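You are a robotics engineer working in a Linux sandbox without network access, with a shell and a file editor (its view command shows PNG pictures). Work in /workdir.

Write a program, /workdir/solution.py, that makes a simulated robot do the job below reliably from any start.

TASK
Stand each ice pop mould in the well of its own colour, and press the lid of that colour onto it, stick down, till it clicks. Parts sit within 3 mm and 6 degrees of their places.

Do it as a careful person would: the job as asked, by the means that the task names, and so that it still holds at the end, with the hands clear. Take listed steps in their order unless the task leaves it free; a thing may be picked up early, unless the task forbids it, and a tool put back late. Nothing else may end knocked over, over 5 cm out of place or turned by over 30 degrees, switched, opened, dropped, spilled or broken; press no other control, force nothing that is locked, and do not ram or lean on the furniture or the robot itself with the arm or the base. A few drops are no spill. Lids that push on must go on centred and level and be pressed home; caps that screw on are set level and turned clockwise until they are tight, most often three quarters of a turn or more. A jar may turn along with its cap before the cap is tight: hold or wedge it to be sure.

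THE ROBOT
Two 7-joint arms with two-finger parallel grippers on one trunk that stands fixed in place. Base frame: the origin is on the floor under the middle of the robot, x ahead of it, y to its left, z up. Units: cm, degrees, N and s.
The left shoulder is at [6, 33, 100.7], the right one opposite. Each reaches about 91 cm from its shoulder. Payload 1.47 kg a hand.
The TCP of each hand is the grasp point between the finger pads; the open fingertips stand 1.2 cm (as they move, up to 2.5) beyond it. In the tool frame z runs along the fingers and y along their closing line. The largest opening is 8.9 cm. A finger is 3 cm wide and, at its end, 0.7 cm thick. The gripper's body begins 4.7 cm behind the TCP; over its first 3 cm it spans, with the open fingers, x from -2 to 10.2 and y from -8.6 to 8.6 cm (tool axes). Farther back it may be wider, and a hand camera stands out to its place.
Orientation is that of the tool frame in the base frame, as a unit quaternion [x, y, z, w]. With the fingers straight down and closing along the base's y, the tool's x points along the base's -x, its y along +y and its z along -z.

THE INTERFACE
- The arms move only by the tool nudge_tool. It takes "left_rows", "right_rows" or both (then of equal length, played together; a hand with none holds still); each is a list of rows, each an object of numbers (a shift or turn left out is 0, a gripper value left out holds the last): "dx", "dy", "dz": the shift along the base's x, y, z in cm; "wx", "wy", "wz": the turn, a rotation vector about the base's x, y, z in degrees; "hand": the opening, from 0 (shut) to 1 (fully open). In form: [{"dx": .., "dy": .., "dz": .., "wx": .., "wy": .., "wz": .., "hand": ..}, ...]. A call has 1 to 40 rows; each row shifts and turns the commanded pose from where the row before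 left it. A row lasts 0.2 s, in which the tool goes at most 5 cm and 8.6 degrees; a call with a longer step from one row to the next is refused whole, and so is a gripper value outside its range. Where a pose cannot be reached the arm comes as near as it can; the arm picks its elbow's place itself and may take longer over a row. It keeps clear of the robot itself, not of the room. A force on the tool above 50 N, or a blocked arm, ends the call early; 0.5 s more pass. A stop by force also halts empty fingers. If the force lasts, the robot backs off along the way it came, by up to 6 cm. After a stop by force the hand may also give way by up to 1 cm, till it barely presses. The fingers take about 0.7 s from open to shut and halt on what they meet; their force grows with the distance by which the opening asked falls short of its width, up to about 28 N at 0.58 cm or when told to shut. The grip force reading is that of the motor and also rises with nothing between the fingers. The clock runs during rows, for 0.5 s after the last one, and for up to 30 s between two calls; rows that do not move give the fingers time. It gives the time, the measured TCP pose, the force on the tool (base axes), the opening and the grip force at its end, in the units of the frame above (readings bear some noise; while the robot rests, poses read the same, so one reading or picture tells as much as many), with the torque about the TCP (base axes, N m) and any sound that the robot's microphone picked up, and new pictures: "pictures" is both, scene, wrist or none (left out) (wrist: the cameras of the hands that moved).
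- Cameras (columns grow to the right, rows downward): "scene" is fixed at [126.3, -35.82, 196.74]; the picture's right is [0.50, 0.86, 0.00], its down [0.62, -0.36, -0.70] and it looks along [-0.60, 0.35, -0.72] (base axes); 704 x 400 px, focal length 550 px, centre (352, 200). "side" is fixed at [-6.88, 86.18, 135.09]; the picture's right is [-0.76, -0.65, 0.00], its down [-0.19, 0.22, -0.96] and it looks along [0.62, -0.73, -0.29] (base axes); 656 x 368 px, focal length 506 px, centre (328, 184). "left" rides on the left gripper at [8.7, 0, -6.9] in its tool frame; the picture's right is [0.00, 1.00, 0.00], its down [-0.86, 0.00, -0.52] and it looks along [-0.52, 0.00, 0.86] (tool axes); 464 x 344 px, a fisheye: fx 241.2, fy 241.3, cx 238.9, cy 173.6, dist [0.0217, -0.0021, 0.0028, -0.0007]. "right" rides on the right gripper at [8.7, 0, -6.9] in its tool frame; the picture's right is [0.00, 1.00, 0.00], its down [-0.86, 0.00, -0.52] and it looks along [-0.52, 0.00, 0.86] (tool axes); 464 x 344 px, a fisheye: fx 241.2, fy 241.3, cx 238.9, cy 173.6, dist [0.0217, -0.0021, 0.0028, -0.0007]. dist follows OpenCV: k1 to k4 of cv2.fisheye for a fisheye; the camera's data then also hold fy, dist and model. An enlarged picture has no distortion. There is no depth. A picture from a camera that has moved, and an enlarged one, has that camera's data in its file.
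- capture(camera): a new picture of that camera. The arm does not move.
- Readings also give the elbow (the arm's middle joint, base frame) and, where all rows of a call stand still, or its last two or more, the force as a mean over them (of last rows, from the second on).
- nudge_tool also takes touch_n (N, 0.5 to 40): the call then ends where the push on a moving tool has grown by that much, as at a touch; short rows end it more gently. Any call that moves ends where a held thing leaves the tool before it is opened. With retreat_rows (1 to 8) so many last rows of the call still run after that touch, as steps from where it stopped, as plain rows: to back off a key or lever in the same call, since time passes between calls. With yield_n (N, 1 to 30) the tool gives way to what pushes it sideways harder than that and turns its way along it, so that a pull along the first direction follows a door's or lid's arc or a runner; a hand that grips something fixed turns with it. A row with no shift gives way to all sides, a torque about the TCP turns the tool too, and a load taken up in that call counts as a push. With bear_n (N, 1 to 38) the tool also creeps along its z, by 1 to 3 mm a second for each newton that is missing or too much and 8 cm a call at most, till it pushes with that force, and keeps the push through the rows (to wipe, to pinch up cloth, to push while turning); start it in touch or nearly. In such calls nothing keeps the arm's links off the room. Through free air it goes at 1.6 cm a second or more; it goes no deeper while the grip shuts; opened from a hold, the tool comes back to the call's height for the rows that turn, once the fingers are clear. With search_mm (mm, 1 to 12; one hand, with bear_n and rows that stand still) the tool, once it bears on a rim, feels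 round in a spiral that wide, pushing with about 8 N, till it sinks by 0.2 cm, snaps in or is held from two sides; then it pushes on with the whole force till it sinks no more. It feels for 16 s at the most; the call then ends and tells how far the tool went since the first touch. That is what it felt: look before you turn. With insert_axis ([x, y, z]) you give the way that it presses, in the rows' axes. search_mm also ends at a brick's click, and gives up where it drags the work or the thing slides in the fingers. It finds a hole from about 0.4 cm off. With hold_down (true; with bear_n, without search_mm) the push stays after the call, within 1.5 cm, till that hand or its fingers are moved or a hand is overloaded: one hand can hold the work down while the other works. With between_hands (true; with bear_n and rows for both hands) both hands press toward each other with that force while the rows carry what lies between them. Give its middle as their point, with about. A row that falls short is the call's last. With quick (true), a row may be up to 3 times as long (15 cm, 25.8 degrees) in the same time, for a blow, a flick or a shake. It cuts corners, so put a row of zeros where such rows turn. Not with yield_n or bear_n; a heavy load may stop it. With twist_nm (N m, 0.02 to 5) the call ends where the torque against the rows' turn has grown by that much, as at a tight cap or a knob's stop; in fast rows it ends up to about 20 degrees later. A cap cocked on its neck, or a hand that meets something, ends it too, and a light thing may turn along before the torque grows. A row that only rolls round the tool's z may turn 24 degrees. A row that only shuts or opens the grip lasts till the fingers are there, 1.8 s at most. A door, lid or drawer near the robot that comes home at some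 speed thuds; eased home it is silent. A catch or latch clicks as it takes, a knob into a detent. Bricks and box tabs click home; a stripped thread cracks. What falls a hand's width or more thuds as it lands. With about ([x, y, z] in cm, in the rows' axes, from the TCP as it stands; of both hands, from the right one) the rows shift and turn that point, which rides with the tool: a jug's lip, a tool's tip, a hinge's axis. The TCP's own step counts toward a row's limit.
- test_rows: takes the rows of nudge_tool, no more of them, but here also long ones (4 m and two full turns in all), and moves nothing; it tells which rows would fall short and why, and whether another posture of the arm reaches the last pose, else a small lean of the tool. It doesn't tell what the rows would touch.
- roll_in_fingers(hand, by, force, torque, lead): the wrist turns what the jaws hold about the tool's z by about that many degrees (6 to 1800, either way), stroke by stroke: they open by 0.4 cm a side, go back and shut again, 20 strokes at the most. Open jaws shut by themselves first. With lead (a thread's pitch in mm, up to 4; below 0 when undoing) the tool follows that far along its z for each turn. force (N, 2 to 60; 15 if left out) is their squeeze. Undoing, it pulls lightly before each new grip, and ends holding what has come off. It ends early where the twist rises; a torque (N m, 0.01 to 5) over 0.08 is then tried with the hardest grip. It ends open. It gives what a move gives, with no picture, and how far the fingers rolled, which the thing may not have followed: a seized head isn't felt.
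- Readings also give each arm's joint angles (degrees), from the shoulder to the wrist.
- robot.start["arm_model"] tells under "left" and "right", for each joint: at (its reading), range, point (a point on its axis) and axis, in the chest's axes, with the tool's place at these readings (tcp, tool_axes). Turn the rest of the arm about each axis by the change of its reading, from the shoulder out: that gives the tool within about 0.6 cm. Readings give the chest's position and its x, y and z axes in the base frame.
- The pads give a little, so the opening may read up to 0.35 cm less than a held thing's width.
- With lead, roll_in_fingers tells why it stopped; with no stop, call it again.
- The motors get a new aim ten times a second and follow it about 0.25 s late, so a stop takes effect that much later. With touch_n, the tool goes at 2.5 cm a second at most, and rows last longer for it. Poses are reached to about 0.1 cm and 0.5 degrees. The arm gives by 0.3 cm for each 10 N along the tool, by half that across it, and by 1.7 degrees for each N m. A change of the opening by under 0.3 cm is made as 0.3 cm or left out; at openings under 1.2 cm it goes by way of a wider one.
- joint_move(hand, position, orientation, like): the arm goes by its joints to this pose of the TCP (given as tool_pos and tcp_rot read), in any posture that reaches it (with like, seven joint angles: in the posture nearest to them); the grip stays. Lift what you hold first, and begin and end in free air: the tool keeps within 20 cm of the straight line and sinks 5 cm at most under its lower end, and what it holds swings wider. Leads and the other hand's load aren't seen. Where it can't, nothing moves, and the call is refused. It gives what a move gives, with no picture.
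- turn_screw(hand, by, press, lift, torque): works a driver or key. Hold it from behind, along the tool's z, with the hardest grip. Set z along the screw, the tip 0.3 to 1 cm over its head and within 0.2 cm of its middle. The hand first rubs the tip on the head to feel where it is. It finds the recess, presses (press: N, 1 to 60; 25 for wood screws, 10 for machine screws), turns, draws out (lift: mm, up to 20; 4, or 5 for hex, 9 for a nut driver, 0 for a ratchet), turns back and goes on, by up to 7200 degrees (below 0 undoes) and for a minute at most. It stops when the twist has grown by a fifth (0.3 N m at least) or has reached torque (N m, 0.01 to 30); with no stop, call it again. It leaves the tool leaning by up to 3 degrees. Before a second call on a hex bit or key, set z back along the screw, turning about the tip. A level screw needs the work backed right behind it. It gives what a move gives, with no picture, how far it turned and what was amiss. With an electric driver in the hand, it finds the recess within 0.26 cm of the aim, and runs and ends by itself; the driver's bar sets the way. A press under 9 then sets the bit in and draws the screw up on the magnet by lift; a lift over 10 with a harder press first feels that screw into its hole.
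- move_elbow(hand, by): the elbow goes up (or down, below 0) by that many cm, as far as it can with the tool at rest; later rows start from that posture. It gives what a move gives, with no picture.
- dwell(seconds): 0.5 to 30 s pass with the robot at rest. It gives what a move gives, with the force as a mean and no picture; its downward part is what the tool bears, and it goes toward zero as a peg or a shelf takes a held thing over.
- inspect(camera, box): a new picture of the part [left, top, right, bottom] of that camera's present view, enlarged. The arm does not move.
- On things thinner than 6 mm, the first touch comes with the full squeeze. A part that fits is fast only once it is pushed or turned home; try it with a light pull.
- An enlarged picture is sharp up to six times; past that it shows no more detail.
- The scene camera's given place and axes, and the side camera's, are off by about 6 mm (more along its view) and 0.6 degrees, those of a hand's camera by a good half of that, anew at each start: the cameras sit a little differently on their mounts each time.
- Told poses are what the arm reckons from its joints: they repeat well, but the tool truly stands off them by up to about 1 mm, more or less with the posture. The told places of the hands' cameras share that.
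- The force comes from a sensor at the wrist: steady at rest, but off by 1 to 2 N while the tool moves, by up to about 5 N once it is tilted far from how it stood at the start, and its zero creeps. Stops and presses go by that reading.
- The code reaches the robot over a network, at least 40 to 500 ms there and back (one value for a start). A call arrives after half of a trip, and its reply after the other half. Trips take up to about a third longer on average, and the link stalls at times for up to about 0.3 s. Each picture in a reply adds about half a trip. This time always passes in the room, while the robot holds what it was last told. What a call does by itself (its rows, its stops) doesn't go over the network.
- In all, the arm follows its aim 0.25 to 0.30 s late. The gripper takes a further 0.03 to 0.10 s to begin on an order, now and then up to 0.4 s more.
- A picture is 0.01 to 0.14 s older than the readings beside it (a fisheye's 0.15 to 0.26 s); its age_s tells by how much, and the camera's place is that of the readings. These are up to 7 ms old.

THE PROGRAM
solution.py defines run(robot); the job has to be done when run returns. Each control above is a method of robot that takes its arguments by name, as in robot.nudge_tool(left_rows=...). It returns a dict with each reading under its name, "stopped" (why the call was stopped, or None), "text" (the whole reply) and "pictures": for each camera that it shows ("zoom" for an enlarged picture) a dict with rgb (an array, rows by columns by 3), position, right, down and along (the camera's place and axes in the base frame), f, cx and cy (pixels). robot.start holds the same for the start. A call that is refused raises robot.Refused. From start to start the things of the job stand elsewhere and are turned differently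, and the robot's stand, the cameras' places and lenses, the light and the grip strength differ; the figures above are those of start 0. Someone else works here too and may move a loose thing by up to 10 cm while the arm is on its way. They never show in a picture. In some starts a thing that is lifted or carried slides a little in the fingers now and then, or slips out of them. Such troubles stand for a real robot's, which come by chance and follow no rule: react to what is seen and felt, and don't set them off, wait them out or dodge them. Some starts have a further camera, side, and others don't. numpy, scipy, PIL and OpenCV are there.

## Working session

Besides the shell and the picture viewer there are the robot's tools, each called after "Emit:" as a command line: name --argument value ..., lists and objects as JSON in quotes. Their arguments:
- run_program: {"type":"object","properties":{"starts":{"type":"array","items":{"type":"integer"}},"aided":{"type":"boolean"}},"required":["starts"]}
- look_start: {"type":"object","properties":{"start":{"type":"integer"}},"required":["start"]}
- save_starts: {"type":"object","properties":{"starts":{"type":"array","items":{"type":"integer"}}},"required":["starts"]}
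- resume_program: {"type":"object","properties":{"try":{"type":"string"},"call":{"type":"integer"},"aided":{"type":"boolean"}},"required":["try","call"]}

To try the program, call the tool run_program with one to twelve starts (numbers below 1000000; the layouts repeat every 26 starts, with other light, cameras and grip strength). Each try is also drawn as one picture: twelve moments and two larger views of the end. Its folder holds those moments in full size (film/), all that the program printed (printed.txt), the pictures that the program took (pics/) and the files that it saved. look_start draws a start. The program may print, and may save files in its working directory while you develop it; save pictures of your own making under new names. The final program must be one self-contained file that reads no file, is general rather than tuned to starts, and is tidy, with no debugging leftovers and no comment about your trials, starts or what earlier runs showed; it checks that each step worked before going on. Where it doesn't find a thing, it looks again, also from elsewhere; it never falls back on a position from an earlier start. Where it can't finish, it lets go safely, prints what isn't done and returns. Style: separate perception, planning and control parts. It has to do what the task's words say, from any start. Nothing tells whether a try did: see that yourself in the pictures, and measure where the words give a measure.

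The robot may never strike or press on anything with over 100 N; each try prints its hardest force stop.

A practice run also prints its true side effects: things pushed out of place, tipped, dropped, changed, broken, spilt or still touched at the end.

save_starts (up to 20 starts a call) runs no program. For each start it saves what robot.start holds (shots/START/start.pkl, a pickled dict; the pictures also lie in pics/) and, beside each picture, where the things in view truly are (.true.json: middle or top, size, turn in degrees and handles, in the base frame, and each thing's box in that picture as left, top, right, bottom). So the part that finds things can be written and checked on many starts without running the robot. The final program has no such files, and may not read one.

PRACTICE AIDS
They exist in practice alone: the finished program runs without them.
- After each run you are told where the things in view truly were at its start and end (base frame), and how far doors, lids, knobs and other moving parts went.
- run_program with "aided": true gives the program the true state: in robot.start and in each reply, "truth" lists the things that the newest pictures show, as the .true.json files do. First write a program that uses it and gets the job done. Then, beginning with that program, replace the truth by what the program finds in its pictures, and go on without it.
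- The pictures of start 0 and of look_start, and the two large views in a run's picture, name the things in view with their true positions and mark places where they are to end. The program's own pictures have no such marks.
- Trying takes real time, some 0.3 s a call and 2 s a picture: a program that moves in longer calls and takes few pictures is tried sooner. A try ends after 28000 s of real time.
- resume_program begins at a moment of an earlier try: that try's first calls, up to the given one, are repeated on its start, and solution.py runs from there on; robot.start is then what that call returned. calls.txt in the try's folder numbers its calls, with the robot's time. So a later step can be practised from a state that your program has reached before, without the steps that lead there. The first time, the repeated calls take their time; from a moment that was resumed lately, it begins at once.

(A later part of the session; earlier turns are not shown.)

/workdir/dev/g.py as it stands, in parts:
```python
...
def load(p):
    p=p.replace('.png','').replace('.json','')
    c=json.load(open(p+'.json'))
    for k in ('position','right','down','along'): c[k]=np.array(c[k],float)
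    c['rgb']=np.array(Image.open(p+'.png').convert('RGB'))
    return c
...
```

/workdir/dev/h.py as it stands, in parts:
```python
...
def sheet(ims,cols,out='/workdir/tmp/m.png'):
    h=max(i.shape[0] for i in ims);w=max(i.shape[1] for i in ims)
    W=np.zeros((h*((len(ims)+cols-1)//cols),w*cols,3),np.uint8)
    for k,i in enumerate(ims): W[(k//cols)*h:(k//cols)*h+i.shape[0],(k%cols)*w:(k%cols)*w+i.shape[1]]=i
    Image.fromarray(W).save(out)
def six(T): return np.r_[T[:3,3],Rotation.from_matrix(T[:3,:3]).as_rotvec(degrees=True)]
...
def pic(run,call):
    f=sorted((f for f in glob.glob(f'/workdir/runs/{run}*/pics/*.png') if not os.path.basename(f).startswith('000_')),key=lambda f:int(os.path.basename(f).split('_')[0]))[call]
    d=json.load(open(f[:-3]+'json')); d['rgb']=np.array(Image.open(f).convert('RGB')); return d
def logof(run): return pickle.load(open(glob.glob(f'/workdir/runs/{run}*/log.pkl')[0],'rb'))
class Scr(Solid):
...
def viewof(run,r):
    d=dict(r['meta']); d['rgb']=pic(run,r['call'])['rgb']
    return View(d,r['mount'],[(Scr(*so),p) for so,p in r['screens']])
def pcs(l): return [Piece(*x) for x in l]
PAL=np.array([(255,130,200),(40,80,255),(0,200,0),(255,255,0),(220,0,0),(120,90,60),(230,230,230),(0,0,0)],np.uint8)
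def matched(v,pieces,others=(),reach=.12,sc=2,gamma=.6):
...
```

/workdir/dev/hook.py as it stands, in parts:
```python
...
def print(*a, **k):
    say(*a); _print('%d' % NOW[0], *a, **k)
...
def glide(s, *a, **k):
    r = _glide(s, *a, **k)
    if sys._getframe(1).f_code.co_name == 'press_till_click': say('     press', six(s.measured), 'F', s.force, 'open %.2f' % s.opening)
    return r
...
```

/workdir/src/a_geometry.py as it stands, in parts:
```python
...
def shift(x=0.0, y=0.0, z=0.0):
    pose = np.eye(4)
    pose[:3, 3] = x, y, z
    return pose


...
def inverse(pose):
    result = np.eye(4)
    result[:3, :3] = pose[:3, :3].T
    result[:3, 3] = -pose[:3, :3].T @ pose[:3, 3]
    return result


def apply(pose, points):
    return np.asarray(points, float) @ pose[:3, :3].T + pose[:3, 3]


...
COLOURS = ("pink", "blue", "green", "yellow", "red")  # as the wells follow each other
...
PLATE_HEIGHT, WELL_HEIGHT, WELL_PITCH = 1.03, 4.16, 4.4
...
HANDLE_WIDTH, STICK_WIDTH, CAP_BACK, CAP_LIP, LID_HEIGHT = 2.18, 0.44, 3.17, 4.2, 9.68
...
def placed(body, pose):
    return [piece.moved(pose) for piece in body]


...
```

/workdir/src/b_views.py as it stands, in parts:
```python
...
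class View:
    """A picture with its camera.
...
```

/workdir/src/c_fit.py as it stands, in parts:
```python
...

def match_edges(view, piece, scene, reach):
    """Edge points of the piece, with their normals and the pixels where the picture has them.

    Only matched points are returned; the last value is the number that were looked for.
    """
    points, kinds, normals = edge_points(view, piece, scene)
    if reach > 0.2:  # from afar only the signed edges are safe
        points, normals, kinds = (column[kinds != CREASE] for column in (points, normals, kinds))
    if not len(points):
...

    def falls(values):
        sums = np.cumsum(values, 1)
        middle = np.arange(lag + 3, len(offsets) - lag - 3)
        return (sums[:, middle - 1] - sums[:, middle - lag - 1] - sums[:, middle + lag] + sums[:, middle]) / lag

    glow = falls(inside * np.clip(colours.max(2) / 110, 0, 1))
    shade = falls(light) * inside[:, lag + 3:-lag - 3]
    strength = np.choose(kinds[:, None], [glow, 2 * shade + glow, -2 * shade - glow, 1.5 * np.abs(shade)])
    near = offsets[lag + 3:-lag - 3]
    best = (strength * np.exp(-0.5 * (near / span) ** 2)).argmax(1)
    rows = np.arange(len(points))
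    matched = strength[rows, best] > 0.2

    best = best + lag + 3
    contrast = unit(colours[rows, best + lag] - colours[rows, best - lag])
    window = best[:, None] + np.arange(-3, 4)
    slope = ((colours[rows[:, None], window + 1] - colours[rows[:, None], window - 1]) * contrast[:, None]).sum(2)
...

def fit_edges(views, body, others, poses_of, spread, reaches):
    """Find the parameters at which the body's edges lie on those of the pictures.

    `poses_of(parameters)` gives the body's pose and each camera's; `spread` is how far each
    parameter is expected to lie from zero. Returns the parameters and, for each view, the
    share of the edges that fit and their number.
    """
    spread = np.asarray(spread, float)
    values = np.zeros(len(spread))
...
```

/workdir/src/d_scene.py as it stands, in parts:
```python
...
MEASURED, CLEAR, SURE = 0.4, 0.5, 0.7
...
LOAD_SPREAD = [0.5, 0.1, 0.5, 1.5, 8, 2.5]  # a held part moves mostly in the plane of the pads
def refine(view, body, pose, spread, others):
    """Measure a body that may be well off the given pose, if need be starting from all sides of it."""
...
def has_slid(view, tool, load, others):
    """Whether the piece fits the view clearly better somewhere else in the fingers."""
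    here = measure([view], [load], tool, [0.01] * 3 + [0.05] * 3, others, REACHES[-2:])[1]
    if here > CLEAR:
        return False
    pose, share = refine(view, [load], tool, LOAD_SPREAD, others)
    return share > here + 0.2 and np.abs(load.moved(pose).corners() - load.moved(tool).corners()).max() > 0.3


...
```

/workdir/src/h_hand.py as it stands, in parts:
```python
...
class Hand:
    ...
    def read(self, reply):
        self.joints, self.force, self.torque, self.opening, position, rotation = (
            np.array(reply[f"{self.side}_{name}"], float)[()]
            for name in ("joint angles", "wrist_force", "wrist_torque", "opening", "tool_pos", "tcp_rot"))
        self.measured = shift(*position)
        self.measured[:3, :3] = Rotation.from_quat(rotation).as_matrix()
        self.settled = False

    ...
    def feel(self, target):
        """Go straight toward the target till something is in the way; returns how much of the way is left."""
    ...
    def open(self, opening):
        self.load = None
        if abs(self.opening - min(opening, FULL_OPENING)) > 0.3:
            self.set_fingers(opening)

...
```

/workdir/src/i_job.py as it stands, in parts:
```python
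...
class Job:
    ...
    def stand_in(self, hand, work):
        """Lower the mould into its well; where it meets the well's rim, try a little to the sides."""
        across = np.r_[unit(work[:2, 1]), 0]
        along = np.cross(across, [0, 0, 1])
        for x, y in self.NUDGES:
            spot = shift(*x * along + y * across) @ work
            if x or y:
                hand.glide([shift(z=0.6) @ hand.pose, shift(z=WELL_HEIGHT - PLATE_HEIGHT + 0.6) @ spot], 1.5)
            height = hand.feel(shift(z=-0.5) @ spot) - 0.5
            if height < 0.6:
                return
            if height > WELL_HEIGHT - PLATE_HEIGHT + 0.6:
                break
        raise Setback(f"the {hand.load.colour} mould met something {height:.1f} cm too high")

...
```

```bash
cd /workdir; python - <<'EOF'
def sub(f,a,b,n=1):
    s=open(f).read(); assert s.count(a)>=1,(f,a); open(f,'w').write(s.replace(a,b) if n==0 else s.replace(a,b,n))
sub('src/d_scene.py','''    if here > CLEAR:
        return False
''','')
sub('src/i_job.py','''        along = np.cross(across, [0, 0, 1])
        for x, y in self.NUDGES:
            spot = shift(*x * along + y * across) @ work
            if x or y:
                hand.glide([shift(z=0.6) @ hand.pose, shift(z=WELL_HEIGHT - PLATE_HEIGHT + 0.6) @ spot], 1.5)
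            height = hand.feel(shift(z=-0.5) @ spot) - 0.5
            if height < 0.6:
                return
            if height > WELL_HEIGHT - PLATE_HEIGHT + 0.6:
                break
''','''        along, rim = np.cross(across, [0, 0, 1]), WELL_HEIGHT - PLATE_HEIGHT
        for x, y in self.NUDGES:
            spot = shift(*x * along + y * across) @ work
            if x or y:
                hand.glide([shift(z=0.7) @ hand.pose, shift(z=rim + 0.5) @ spot], 1.5)
            height = hand.feel(shift(z=-0.5) @ spot) - 0.5
            if height < 0.6:
                return
            if abs(height - rim) > 0.9:
                break
''')
EOF
cat dev/probes.py; python dev/probes.py 018 | cut -c1-200
```

```text
exec(open('/workdir/dev/h.py').read())
for d in sorted(glob.glob('/workdir/runs/%s*/log.pkl'%sys.argv[1])):
    R=[x for x in pickle.load(open(d,'rb')) if x['what']=='probe']
    t=''
    for k,g in itertools.groupby(R,key=lambda x:x['work'].tobytes()):
        g=list(g); t+=' %s%d(%.2f>%.2f)'%(g[0]['part'][1][0],len(g),-g[0]['at'][2],-g[-1]['at'][2])
    print(d.split('/')[-2],t)
018_start0  p1(-0.12>-0.12) b1(-0.20>-0.20) g5(0.36>-0.11) y1(-0.15>-0.15) r1(-0.18>-0.18) r1(-0.08>-0.08)
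018_start1  p2(0.41>-0.18) b2(0.38>-0.19) y1(-0.16>-0.16) r1(-0.11>-0.11)
018_start10  p1(-0.23>-0.23) b1(-0.26>-0.26) g2(0.34>-0.13) y2(0.40>-0.14) r2(0.41>-0.14)
018_start11  p1(-0.12>-0.12) b2(0.35>-0.13) g1(-0.24>-0.24) y1(-0.14>-0.14) r1(-0.17>-0.17)
018_start12  p1(-0.20>-0.20) b2(0.39>-0.15) g1(-0.17>-0.17) y1(-0.19>-0.19) r1(-0.21>-0.21)
018_start13  p3(0.31>-0.16) b2(0.32>-0.17) g1(-0.13>-0.13) y1(-0.16>-0.16) r2(0.36>-0.18)
018_start14  p1(-0.11>-0.11) b1(-0.16>-0.16) g1(-0.15>-0.15) y1(-0.24>-0.24) r1(-0.09>-0.09)
018_start15  p1(-0.22>-0.22) b1(-0.36>-0.36) g1(-0.20>-0.20) y1(-0.20>-0.20) r1(-0.25>-0.25)
018_start2  p2(0.34>-0.17) b2(0.38>-0.17) g2(0.44>-0.13) y2(0.32>-0.17) r2(0.39>-0.15)
018_start3  p1(-0.11>-0.11) b1(-0.21>-0.21) g1(-0.09>-0.09) y1(-0.12>-0.12) r1(0.16>0.16)
018_start4  p1(-0.10>-0.10) b1(-0.14>-0.14) g1(-0.26>-0.26) y1(-0.14>-0.14) r1(-0.15>-0.15)
018_start5  p2(0.33>-0.18) b1(-0.23>-0.23) g6(0.24>-0.31) y1(-0.22>-0.22) r1(-0.37>-0.37) r2(0.32>-0.24)
```

```bash
cd /workdir; for s in 0 3 5; do echo == $s; grep -n "'red')\|probe\|Setback" runs/018_start$s/printed.txt | awk '/lid., .red/{f=1} f' | grep -v "^.*      (" | tail -22 | cut -c1-170; done
```

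```text
== 0
166: 605.1 c280     measure_loose ('lid', 'red') p90 [ 0.18 -0.03 -0.02  0.01  0.01 -4.12] 0.65 n7 cpu 0.5
169: 618.5 c284 PLAN ('lid', 'red') Handover  1.02 2.18 [0. 0. 1.] [ 58.    -7.82 108.35] [-0.18  0.95  0.24] [ -1.  31.   0.  99.  94. 108.  93.] cpu 1.8
172: 637.8 c290     measure_load ('lid', 'red') p91 [-0.22 -0.05  0.58  0.12  1.47  0.11] 0.82 n1 cpu 0.1
175: 651.5 c296 PLAN ('lid', 'red') Visit  0.56 [ 53.3   14.99 102.46] [ 1.   -0.05 -0.  ] [-0. -0. -1.] [ 47.69  17.13 114.15] [21. -4.  0. 93.  0. 91. 18.] cpu 1.6
177: 657.4 c300     measure_load ('lid', 'red') p93 [-0.29 -0.03  0.26 -0.05 -0.07 -0.54] 0.63 n7 cpu 0.5
178: 657.4 c301     measure_seated ('mould', 'red') p94 [ 0.16  0.2  -0.    0.07 -0.15 -0.55] 0.89 n1 cpu 0.0
179: 662.7 c303     measure_load ('lid', 'red') p95 [-0.3   0.02  0.6   0.12  0.05 -0.35] 0.62 n7 cpu 0.5
180: 666.5 c304 PLAN ('lid', 'red') Visit  0.40 [ 53.89  14.95 103.31] [ 1.   -0.06 -0.  ] [-0. -0. -1.] [ 48.27  17.07 115.  ] [21. -3.  0. 90.  0. 93. 17.] cpu 1.7
181: 669.5 c307     measure_load ('lid', 'red') p97 [ 0.09  0.01 -0.2   0.03  0.07  0.4 ] 0.66 n7 cpu 0.5
182: 669.5 c308     measure_seated ('mould', 'red') p98 [ 0.15  0.21 -0.    0.08 -0.18 -0.54] 0.89 n1 cpu 0.1
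183: 675.0 c310     measure_load ('lid', 'red') p99 [-0.18 -0.02  0.35 -0.12  0.04 -0.28] 0.61 n7 cpu 0.5
184: 677.9 c312     measure_load ('lid', 'red') p100 [ 0.14  0.   -0.3   0.04  0.07 -0.01] 0.61 n7 cpu 0.6
185: 680.7 c314     measure_load ('lid', 'red') p101 [-0.08  0.01  0.18  0.1  -0.09 -0.3 ] 0.62 n7 cpu 0.6
187: 688.1 c316      probe left [ 0.06  0.02 -0.18] c [ 1.51 -1.01] F [-0.3  0.3  3.4] open 2.13
193:Setback: the red lid didn't click.
194: 712.8 c332 parts: missing [] seated [('lid', 'blue'), ('lid', 'green'), ('lid', 'pink'), ('lid', 'yellow'), ('mould', 'blue'), ('mould', 'green'), ('mould', 'pink'),
195: 712.8 c332 PLAN ('lid', 'red') Visit  0.77 [ 53.84  14.94 103.16] [ 1.   -0.06 -0.  ] [-0. -0. -1.] [ 53.84  14.94 114.85] [21. 10.  0. 75.  0. 96. 17.] cpu 1.5
196: 719.5 c335     measure_load ('lid', 'red') p108 [ 0.42 -0.02 -0.7  -0.58 -2.18  0.46] 0.75 n1 cpu 0.1
197: 719.5 c336     measure_seated ('mould', 'red') p109 [ 0.12  0.18 -0.01 -0.03 -0.53  0.11] 0.95 n1 cpu 0.1
198: 723.9 c338     measure_load ('lid', 'red') p110 [-0.01 -0.01  0.02 -0.04  0.12 -0.15] 0.70 n7 cpu 0.6
200: 731.2 c340      probe left [ 0.06 -0.01 -0.08] c [0.36 0.52] F [-0.3 -0.1  3.8] open 2.13
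206: 740.6 c347     measure_seated ('lid', 'red') p111 [ 0.14  0.18 -0.01 -0.16 -0.1   0.07] 0.76 n1 cpu 0.1
== 3
62: 191.5 c116     measure_load ('mould', 'red') p49 [-0.    0.    0.   -0.03  0.05  0.15] 0.51 n7 cpu 0.3
64: 198.3 c120     measure_seated ('mould', 'red') p50 [ 0.02 -0.05  0.05 -0.22 -0.26  1.03] 0.96 n1 cpu 0.1
79: 246.7 c146      probe left [ 0.02 -0.01 -0.11] c [-0.74  0.22] F [-0.7  0.5  5.3] open 2.12
100: 303.3 c178      probe left [ 0.07 -0.03 -0.21] c [-0.99 -0.66] F [-0.1 -0.1  3.8] open 2.12
118: 367.4 c211      probe left [ 0.04  0.01 -0.09] c [-0.12  0.05] F [-0.5  0.1  3.7] open 2.12
129:Setback: the yellow lid slipped out of the right hand.
130: 409.0 c237 parts: missing [] seated [('lid', 'blue'), ('lid', 'green'), ('lid', 'pink'), ('mould', 'blue'), ('mould', 'green'), ('mould', 'pink'), ('mould', 'red'), 
149: 469.8 c265      probe left [ 0.03 -0.01 -0.12] c [0.76 0.37] F [-0.3  0.   4.1] open 2.12
155: 476.6 c271 PLAN ('lid', 'red') Fetch  1.11 right 0.44 [63.96 -9.32 98.68] [0.92 0.31 0.26] [ 0.25  0.08 -0.97] [ 63.96  -9.32 113.56] [23. 20.  0. 68. -1. 77.  4.] c
156: 485.7 c275     measure_loose ('lid', 'red') p92 [ 0.04 -0.04 -0.04 -0.05 -0.02  3.95] 0.64 n7 cpu 0.6
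160:Setback: the red lid slipped out of the right hand.
161: 513.8 c291 parts: missing [] seated [('lid', 'blue'), ('lid', 'green'), ('lid', 'pink'), ('lid', 'yellow'), ('mould', 'blue'), ('mould', 'green'), ('mould', 'pink'),
163: 513.8 c291 PLAN ('lid', 'red') Fetch  1.49 right 0.44 [64.44 -9.21 98.58] [0.9  0.36 0.26] [ 0.24  0.1  -0.97] [ 58.88 -11.47 113.56] [22.  7.  0. 85. -0. 73.  1.] c
164: 522.7 c294     measure_loose ('lid', 'red') p99 [-0.02 -0.07 -0.    0.02 -0.01  3.77] 0.59 n7 cpu 0.4
167: 533.9 c298 PLAN ('lid', 'red') Handover  0.95 2.18 [0. 0. 1.] [ 58.    -7.82 108.31] [0.18 0.95 0.24] [  2.  16.   0. 121. 109.  92.   1.] cpu 1.4
169: 541.8 c302     measure_load ('lid', 'red') p100 [ 0.05 -0.11 -0.01  0.1   0.27  0.12] 0.70 n1 cpu 0.1
172: 552.8 c308 PLAN ('lid', 'red') Visit  0.55 [ 57.21  15.88 102.41] [ 0.99 -0.17 -0.  ] [-0.  0. -1.] [ 51.52  17.78 114.1 ] [19.  3.  0. 85.  0. 92.  9.] cpu 1.2
174: 557.2 c312     measure_load ('lid', 'red') p102 [-0.21  0.09  0.3  -0.32  0.18  0.93] 0.58 n7 cpu 0.4
175: 557.2 c313     measure_seated ('mould', 'red') p103 [ 0.14 -0.11  0.04 -0.06  0.07  0.98] 0.91 n1 cpu 0.0
176: 560.5 c315     measure_load ('lid', 'red') p104 [-0.06  0.    0.14  0.16  0.07  1.27] 0.60 n7 cpu 0.4
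178: 566.7 c317      probe left [-0.16  0.06  0.16] c [-2.61 -0.35] F [-1.5 -0.8  8.6] open 2.12
182: 572.4 c322     measure_seated ('lid', 'red') p105 [ 0.06 -0.09  0.06  0.11 -0.12  1.95] 0.67 n5 cpu 0.3
== 5
164: 514.2 c285 PLAN ('lid', 'red') Visit relay 0.05 [51.59  0.06 98.73] [ 0.87  0.5  -0.  ] [-0. -0. -1.] [ 51.59   0.06 110.73] [36. 19.  0. 69. -0. 92.  6.] cpu 2.1
166: 518.9 c289     measure_load ('lid', 'red') p93 [-0.05  0.05 -0.15  0.   -0.23  0.37] 0.71 n1 cpu 0.1
167: 521.7 c291     measure_load ('lid', 'red') p94 [-0.01  0.    0.01  0.05  0.04 -0.22] 0.72 n1 cpu 0.1
169: 528.5 c294 PLAN ('lid', 'red') Fetch  1.52 left 0.44 [51.64  0.08 98.68] [0.86 0.5  0.01] [ 0.01 -0.   -1.  ] [ 51.64   0.08 110.74] [36. 19.  0. 69. -0. 91. 66.] cp
170: 536.2 c298     measure_loose ('lid', 'red') p96 [ 0.12  0.07 -0.09  0.1   0.22  0.94] 0.69 n7 cpu 0.5
173: 545.8 c302 PLAN ('lid', 'red') Handover  1.42 3.79 [-0.   -0.26  0.97] [ 54.12   7.82 112.1 ] [ 0.42 -0.91  0.  ] [  9.  -9.   0. 135. 111.  63.  94.] cpu 0.6
174: 552.9 c305     measure_load ('lid', 'red') p97 [ 0.12 -0.07 -0.04 -0.   -0.05  0.15] 0.61 n7 cpu 0.6
177: 565.0 c311 PLAN ('lid', 'red') Visit  0.29 [ 67.94 -16.56 102.88] [0.97 0.   0.26] [ 0.26  0.   -0.97] [ 67.94 -16.56 114.56] [16. 25.  0. 58. -4. 82. 16.] cpu 0.5
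179: 568.9 c315     measure_load ('lid', 'red') p99 [-0.04  0.04  0.22  0.41 -0.34  0.43] 0.70 n7 cpu 0.7
180: 568.9 c316     measure_seated ('mould', 'red') p100 [ 0.05 -0.01 -0.05  0.41  0.05 -0.01] 0.90 n1 cpu 0.0
181: 572.3 c318     measure_load ('lid', 'red') p101 [-0.42  0.02  0.6   0.09 -0.03  0.05] 0.56 n8 cpu 0.8
182: 574.7 c320     measure_load ('lid', 'red') p102 [-0.09  0.03  0.11  0.13  0.17  0.18] 0.55 n7 cpu 0.7
184: 581.1 c322      probe right [ 0.06  0.1  -0.37] c [-2.43  1.13] F [0.3 0.5 2.2] open 3.77
191:Setback: the red lid didn't click.
192: 599.0 c336 parts: missing [] seated [('lid', 'blue'), ('lid', 'green'), ('lid', 'pink'), ('lid', 'yellow'), ('mould', 'blue'), ('mould', 'green'), ('mould', 'pink'),
193: 599.0 c336 PLAN ('lid', 'red') Visit  0.41 [ 68.16 -16.49 103.8 ] [0.96 0.01 0.27] [ 0.27 -0.01 -0.96] [ 62.36 -18.03 115.47] [17. 11.  0. 77. -5. 77. 17.] cpu 0.7
194: 603.3 c339     measure_load ('lid', 'red') p108 [  0.7    0.    -0.77   0.14 -10.67   0.08] 0.62 n7 cpu 0.8
195: 603.3 c340     measure_seated ('mould', 'red') p109 [ 0.07 -0.14  0.   -0.04 -0.03 -0.28] 0.86 n1 cpu 0.0
196: 607.2 c342     measure_load ('lid', 'red') p110 [ 0.04  0.01 -0.03 -0.04  0.33 -0.14] 0.78 n1 cpu 0.1
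198: 614.0 c344      probe right [-0.05  0.07  0.32] c [-0.95  1.35] F [-1.5 -0.4  9.2] open 3.77
199: 617.2 c346      probe right [-0.02  0.25 -0.24] c [-0.72 -2.98] F [0.  0.2 2.9] open 3.77
204: 624.4 c352     measure_seated ('lid', 'red') p111 [ 0.08 -0.06 -0.    0.5   0.02  0.47] 0.70 n5 cpu 0.4
```

```bash
cd /workdir; cat > tmp/t3.py <<'EOF'
exec(open('/workdir/dev/h.py').read())
ims=[]
for run,k in (('018_start0',93),('018_start3',102),('018_start5',99),('018_start11',None)):
    R=[r for r in logof(run) if r['what']=='measure' and r['by']=='measure_load' and r['body'][0][:2]==('lid','red')]
    r=[r for r in R if r['views'][0]['call']==k][0] if k else R[1]
    v=viewof(run,r['views'][0]); s=480/v.size[0]
    ims.append(matched(v,placed(pcs(r['body']),r['pose']),pcs(r['others']),reach=.25,sc=s))
    ims.append(cv2.resize(PAL[v.labels],None,fx=s,fy=s,interpolation=cv2.INTER_NEAREST))
sheet(ims[::2]+ims[1::2],4)
EOF
python tmp/t3.py
```

```text
(no output)
```

View /workdir/tmp/m.png

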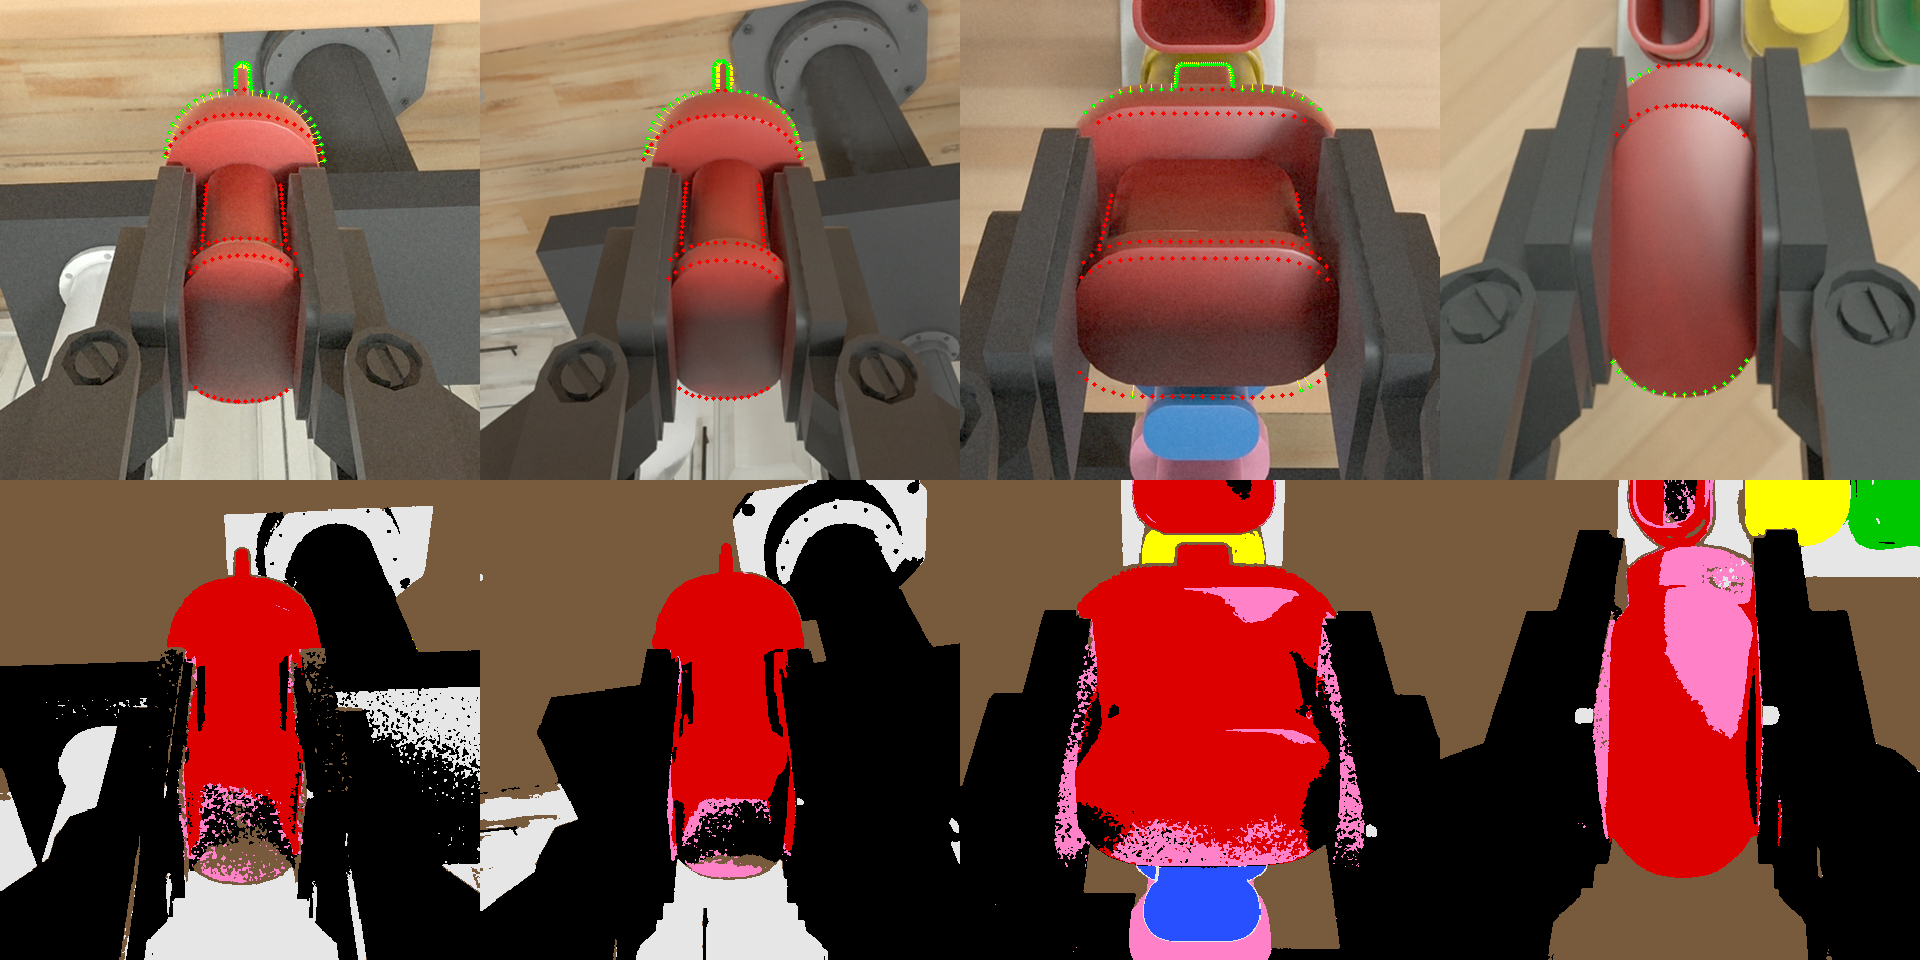

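```bash
cd /workdir; cat > dev/loads.py <<'EOF'
# loads.py: refit logged gate/near views of held parts; compare with each other and with the probes
exec(open('/workdir/dev/h.py').read())
def dataset(prefix):
    D=[]
    for d in sorted(glob.glob('/workdir/runs/%s*/log.pkl'%prefix)):
        run=d.split('/')[-2]; R=[r for r in pickle.load(open(d,'rb')) if r['what'] in('measure','probe')]
        for i in range(len(R)-3):
            a,b,c=R[i:i+3]
            if a.get('by')=='measure_load' and b.get('by') in('measure_rack','measure_seated') and c.get('by') in('measure_load','has_slid'):
                P=list(itertools.takewhile(lambda r:r['what']=='probe',itertools.dropwhile(lambda r:r.get('by') in('measure_load','has_slid'),R[i+3:])))
                truth=None
                if P:
                    p=P[-1]; load=inverse(p['work'])@p['lid']; truth=load@shift(-p['at'][0],-p['at'][1],.17-p['at'][2])
                D.append((run,a,c,truth))
    return D
def evaluate(D,verbose=False):
    rows=[]
    for run,a,c,truth in D:
        body=pcs(a['body']); out=[]
        for r in (a,c):
            v=viewof(run+'/../'+run if 0 else run,r['views'][0]) if 0 else VIEWS[run,r['views'][0]['call']]
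            v.pose=v.told@r['views'][0]['mount']
            pose,share=refine(v,body,r['pose'],LOAD_SPREAD,pcs(r['others']))
            L=inverse(r['pose'])@pose@body[0].pose; out.append((L,share))
        tip=[0,0,CAP_LIP if body[0].kind=='lid' else 0]
        d=apply(out[0][0],tip)-apply(out[1][0],tip)
        e=[apply(inverse(truth)@L,tip)-tip for L,_ in out] if truth is not None else [np.full(3,np.nan)]*2
        rows.append((run,body[0].part,a['views'][0]['call'],out[0][1],out[1][1],d,e[0],e[1],apply(out[0][0],tip)-apply(body[0].pose,tip)))
    for kind in ('mould','lid'):
        for col in COLOURS:
            Q=[r for r in rows if r[1]==(kind,col)]
            f=lambda k: np.array([r[k] for r in Q])
            m=lambda k: np.nanpercentile(np.abs(f(k)),75,axis=0)
            print(kind,col.ljust(6),len(Q),'share %.2f %.2f min %.2f %.2f'%(f(3).mean(),f(4).mean(),f(3).min(),f(4).min()),'g-n',m(5),*(('gate',m(6),'near',m(7)) if kind=='lid' else ('moved',m(8))))
    for r in rows:
        if np.abs(r[5]).max()>.2 or np.nan_to_num(np.abs(r[6])).max()>.22: print('  ',r[0][4:],r[1],r[2],'%.2f %.2f'%r[3:5],*r[5:8])
def exact(run,r):
    f=sorted((f for f in glob.glob(f'/workdir/runs/{run}/pics/*.png') if not os.path.basename(f).startswith('000_')),key=lambda f:int(os.path.basename(f).split('_')[0]))[r['call']]
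    d=dict(r['meta']); d['rgb']=np.array(Image.open(f).convert('RGB'))
    return View(d,r['mount'],[(Scr(*so),p) for so,p in r['screens']])
import warnings; warnings.simplefilter('ignore')
D=dataset(sys.argv[1]); VIEWS={(run,r['views'][0]['call']):exact(run,r['views'][0]) for run,a,c,_ in D for r in (a,c)}
if len(sys.argv)>2: exec(open(sys.argv[2]).read())
evaluate(D)
EOF
sed -i "s#glob.glob(f'/workdir/runs/{run}\*/pics#glob.glob(f'/workdir/runs/{run}/pics#; s#glob.glob(f'/workdir/runs/{run}\*/log.pkl')#glob.glob(f'/workdir/runs/{run}/log.pkl')#" dev/h.py
python - <<'EOF'
s=open('/workdir/src/c_fit.py').read()
a=s.index('def match_edges'); b=s.index('def fit_edges')
f=s[a:b].replace('''    strength = np.choose(kinds[:, None], [glow, 2 * shade + glow, -2 * shade - glow, 1.5 * np.abs(shade)])
''','''    plain = np.linalg.norm(falls(np.log(colours + 20)), axis=2)
    glossy = (inside[:, :lag + 3].mean(1) < 0.5) * (reach < 0.3) * (inside[:, :lag + 3].mean() > 0.3)
    outline = np.maximum(glow, np.minimum(0.6 * plain, 0.6) * glossy[:, None])
    strength = np.choose(kinds[:, None], [outline, 2 * shade + glow, -2 * shade - glow, 1.5 * np.abs(shade)])
''')
open('/workdir/tmp/v1.py','w').write(f)
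EOF
export OMP_NUM_THREADS=1; (python dev/loads.py 018 > tmp/a.txt 2>&1 &); python dev/loads.py 018 tmp/v1.py > tmp/b.txt 2>&1; sleep 8; cat tmp/a.txt; echo; cat tmp/b.txt
```

```text
mould pink   12 share 0.72 0.72 min 0.60 0.62 g-n [0.01 0.01 0.01] moved [0.06 0.05 0.14]
mould blue   12 share 0.74 0.74 min 0.61 0.62 g-n [0.11 0.02 0.04] moved [0.14 0.06 0.08]
mould green  15 share 0.72 0.69 min 0.53 0.54 g-n [0.07 0.03 0.02] moved [0.2  0.09 0.06]
mould yellow 12 share 0.73 0.74 min 0.63 0.67 g-n [0.02 0.01 0.01] moved [0.13 0.09 0.09]
mould red    12 share 0.73 0.73 min 0.53 0.53 g-n [0.07 0.01 0.03] moved [0.15 0.07 0.1 ]
lid pink   12 share 0.66 0.63 min 0.55 0.48 g-n [0.02 0.01 0.01] gate [0.13 0.07 0.06] near [0.15 0.07 0.06]
lid blue   13 share 0.72 0.72 min 0.60 0.66 g-n [0.01 0.02 0.02] gate [0.08 0.07 0.05] near [0.11 0.06 0.06]
lid green  11 share 0.70 0.69 min 0.58 0.65 g-n [0.02 0.02 0.03] gate [0.1  0.09 0.07] near [0.1  0.08 0.08]
lid yellow 12 share 0.69 0.69 min 0.53 0.58 g-n [0.02 0.01 0.01] gate [0.12 0.04 0.03] near [0.13 0.05 0.04]
lid red    15 share 0.61 0.60 min 0.50 0.47 g-n [0.11 0.01 0.15] gate [0.1  0.12 0.09] near [0.14 0.1  0.1 ]
   start0 ('lid', 'red') 93 0.63 0.62 [ 0.29 -0.01 -0.59] [nan nan nan] [nan nan nan]
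   start0 ('lid', 'red') 97 0.66 0.62 [ 0.2   0.   -0.39] [ 0.02  0.01 -0.05] [0.22 0.02 0.35]
   start1 ('mould', 'red') 46 0.53 0.57 [-0.52 -0.04 -0.25] [nan nan nan] [nan nan nan]
   start1 ('lid', 'red') 94 0.58 0.59 [-0.05 -0.03  0.  ] [-0.04 -0.   -0.38] [-0.01 -0.05 -0.41]
   start10 ('mould', 'green') 41 0.71 0.56 [0.18 0.12 0.43] [nan nan nan] [nan nan nan]
   start10 ('mould', 'green') 51 0.71 0.54 [ 0.38  0.15 -0.05] [nan nan nan] [nan nan nan]
   start12 ('mould', 'yellow') 39 0.77 0.76 [ 0.27 -0.1   0.15] [nan nan nan] [nan nan nan]
   start13 ('mould', 'red') 48 0.68 0.72 [-0.52  0.08  0.07] [nan nan nan] [nan nan nan]
   start3 ('mould', 'red') 46 0.62 0.53 [-0.06  0.   -0.2 ] [nan nan nan] [nan nan nan]
   start3 ('lid', 'red') 102 0.58 0.60 [ 0.11  0.01 -0.23] [-0.16  0.06 -0.33] [-0.27  0.05 -0.1 ]
   start5 ('mould', 'blue') 25 0.61 0.62 [ 0.21  0.1  -0.04] [nan nan nan] [nan nan nan]
   start5 ('lid', 'green') 73 0.81 0.73 [-0.06  0.01  0.33] [0.37 0.24 0.14] [ 0.11  0.24 -0.07]
   start5 ('lid', 'red') 99 0.70 0.54 [ 0.36 -0.01 -0.52] [ 0.04 -0.14 -0.49] [0.05 0.06 0.11]
   start5 ('lid', 'red') 108 0.62 0.79 [-0.06 -0.01  0.02] [-0.02  0.25  0.07] [-0.    0.21  0.02]

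mould pink   12 share 0.72 0.73 min 0.60 0.62 g-n [0.01 0.01 0.01] moved [0.06 0.05 0.14]
mould blue   12 share 0.76 0.74 min 0.62 0.63 g-n [0.08 0.02 0.03] moved [0.13 0.06 0.08]
mould green  15 share 0.73 0.70 min 0.53 0.55 g-n [0.07 0.03 0.01] moved [0.2  0.09 0.06]
mould yellow 12 share 0.74 0.74 min 0.65 0.69 g-n [0.02 0.01 0.01] moved [0.1  0.09 0.09]
mould red    12 share 0.74 0.74 min 0.57 0.54 g-n [0.09 0.01 0.03] moved [0.15 0.07 0.09]
lid pink   12 share 0.67 0.63 min 0.55 0.48 g-n [0.02 0.01 0.01] gate [0.13 0.07 0.06] near [0.15 0.07 0.06]
lid blue   13 share 0.72 0.72 min 0.60 0.66 g-n [0.02 0.02 0.02] gate [0.08 0.07 0.05] near [0.11 0.06 0.06]
lid green  11 share 0.70 0.70 min 0.58 0.65 g-n [0.02 0.01 0.02] gate [0.1  0.09 0.07] near [0.1  0.08 0.08]
lid yellow 12 share 0.69 0.69 min 0.53 0.58 g-n [0.02 0.01 0.01] gate [0.12 0.04 0.04] near [0.13 0.05 0.04]
lid red    15 share 0.64 0.63 min 0.50 0.47 g-n [0.07 0.02 0.03] gate [0.1  0.12 0.31] near [0.11 0.1  0.12]
   start0 ('lid', 'red') 97 0.71 0.62 [ 0.48 -0.02 -0.95] [-0.27  0.03 -0.6 ] [0.22 0.02 0.35]
   start1 ('mould', 'red') 46 0.58 0.57 [-0.52 -0.02 -0.26] [nan nan nan] [nan nan nan]
   start1 ('lid', 'red') 94 0.58 0.61 [-0.05 -0.03  0.  ] [-0.04 -0.   -0.38] [-0.   -0.05 -0.41]
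   start10 ('mould', 'green') 41 0.72 0.56 [0.18 0.12 0.43] [nan nan nan] [nan nan nan]
   start10 ('mould', 'green') 51 0.71 0.55 [ 0.37  0.15 -0.05] [nan nan nan] [nan nan nan]
   start12 ('mould', 'yellow') 39 0.78 0.76 [ 0.26 -0.13  0.15] [nan nan nan] [nan nan nan]
   start13 ('mould', 'red') 48 0.68 0.73 [-0.52  0.08  0.06] [nan nan nan] [nan nan nan]
   start3 ('lid', 'red') 102 0.64 0.66 [-0.04  0.02  0.04] [-0.04  0.07 -0.56] [-0.    0.05 -0.6 ]
   start5 ('mould', 'blue') 25 0.62 0.63 [ 0.22  0.1  -0.04] [nan nan nan] [nan nan nan]
   start5 ('lid', 'green') 73 0.82 0.78 [-0.1   0.    0.13] [0.36 0.24 0.14] [0.2  0.24 0.11]
   start5 ('lid', 'red') 99 0.78 0.55 [ 0.44 -0.02 -0.62] [ 0.02 -0.19 -0.59] [0.06 0.07 0.12]
   start5 ('lid', 'red') 108 0.71 0.80 [-0.06 -0.02  0.02] [-0.02  0.26  0.07] [-0.    0.21  0.03]
```

```bash
cd /workdir; cat > tmp/t3.py <<'EOF'
exec(open('/workdir/dev/h.py').read())
if os.environ.get('V'): exec(open(os.environ['V']).read())
ims=[]
for a in sys.argv[1:]:
    run,k=a.split(':'); run=run if '_' in run else '018_start'+run; k=int(k)
    r=[r for r in logof(run) if r['what']=='measure' and r['views'][0]['call']==k][0]
    v=viewof(run,r['views'][0]); s=480/v.size[0]; B=pcs(r['body']); O=pcs(r['others'])
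    pose,share=refine(v,B,r['pose'],r['spread'],O); print(a,six(inverse(r['pose'])@pose),'%.2f'%share,'was',six(inverse(r['pose'])@r['result'][0]),'%.2f'%r['result'][1])
    ims.append(matched(v,placed(B,pose),O,reach=.12,sc=s))
sheet(ims,4)
EOF
V=tmp/v1.py python tmp/t3.py 1:94 1:96 0:99 5:101 1:46 1:48 13:48 13:50 10:41 10:43 10:51 10:53
```

```text
1:94 [-0.15  0.05  0.13 -0.03  0.35  0.62] 0.58 was [-0.15  0.05  0.13 -0.03  0.35  0.62] 0.58
1:96 [-0.35 -0.02  0.19  0.1   2.93 -0.83] 0.61 was [-0.35 -0.03  0.19  0.1   2.94 -0.83] 0.60
0:99 [ 0.34 -0.05 -0.59 -0.26 -0.33 -0.14] 0.68 was [-0.18 -0.02  0.35 -0.12  0.04 -0.28] 0.61
5:101 [-0.39  0.02  0.55  0.1  -0.01  0.05] 0.57 was [-0.42  0.02  0.6   0.09 -0.03  0.05] 0.56
1:46 [-0.13 -0.05  0.12 -0.52 -1.45 -0.21] 0.58 was [-0.14 -0.07  0.12 -0.77 -1.41  0.52] 0.53
1:48 [-0.03  0.    0.13  0.04  3.83 -0.36] 0.59 was [-0.03  0.    0.13  0.04  3.82 -0.35] 0.60
13:48 [-0.15  0.04 -0.01  0.08 -1.23 -0.08] 0.68 was [-0.15  0.04 -0.01  0.08 -1.23 -0.08] 0.68
13:50 [ 0.11  0.   -0.1   0.55  1.5   0.09] 0.72 was [ 0.11  0.   -0.1   0.55  1.5   0.09] 0.72
10:41 [ 0.1  -0.01 -0.08 -0.5   0.84 -0.89] 0.72 was [ 0.1  -0.01 -0.08 -0.5   0.84 -0.9 ] 0.71
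10:43 [-0.11  0.   -0.41  0.59 -0.5   0.94] 0.57 was [-0.11  0.   -0.41  0.59 -0.49  0.93] 0.56
10:51 [ 0.15  0.01 -0.11 -0.74  1.28 -0.79] 0.71 was [ 0.15  0.01 -0.11 -0.74  1.28 -0.79] 0.71
10:53 [-0.17 -0.01  0.1   0.8  -1.52  1.01] 0.55 was [-0.17 -0.01  0.11  0.8  -1.5   0.96] 0.55
```

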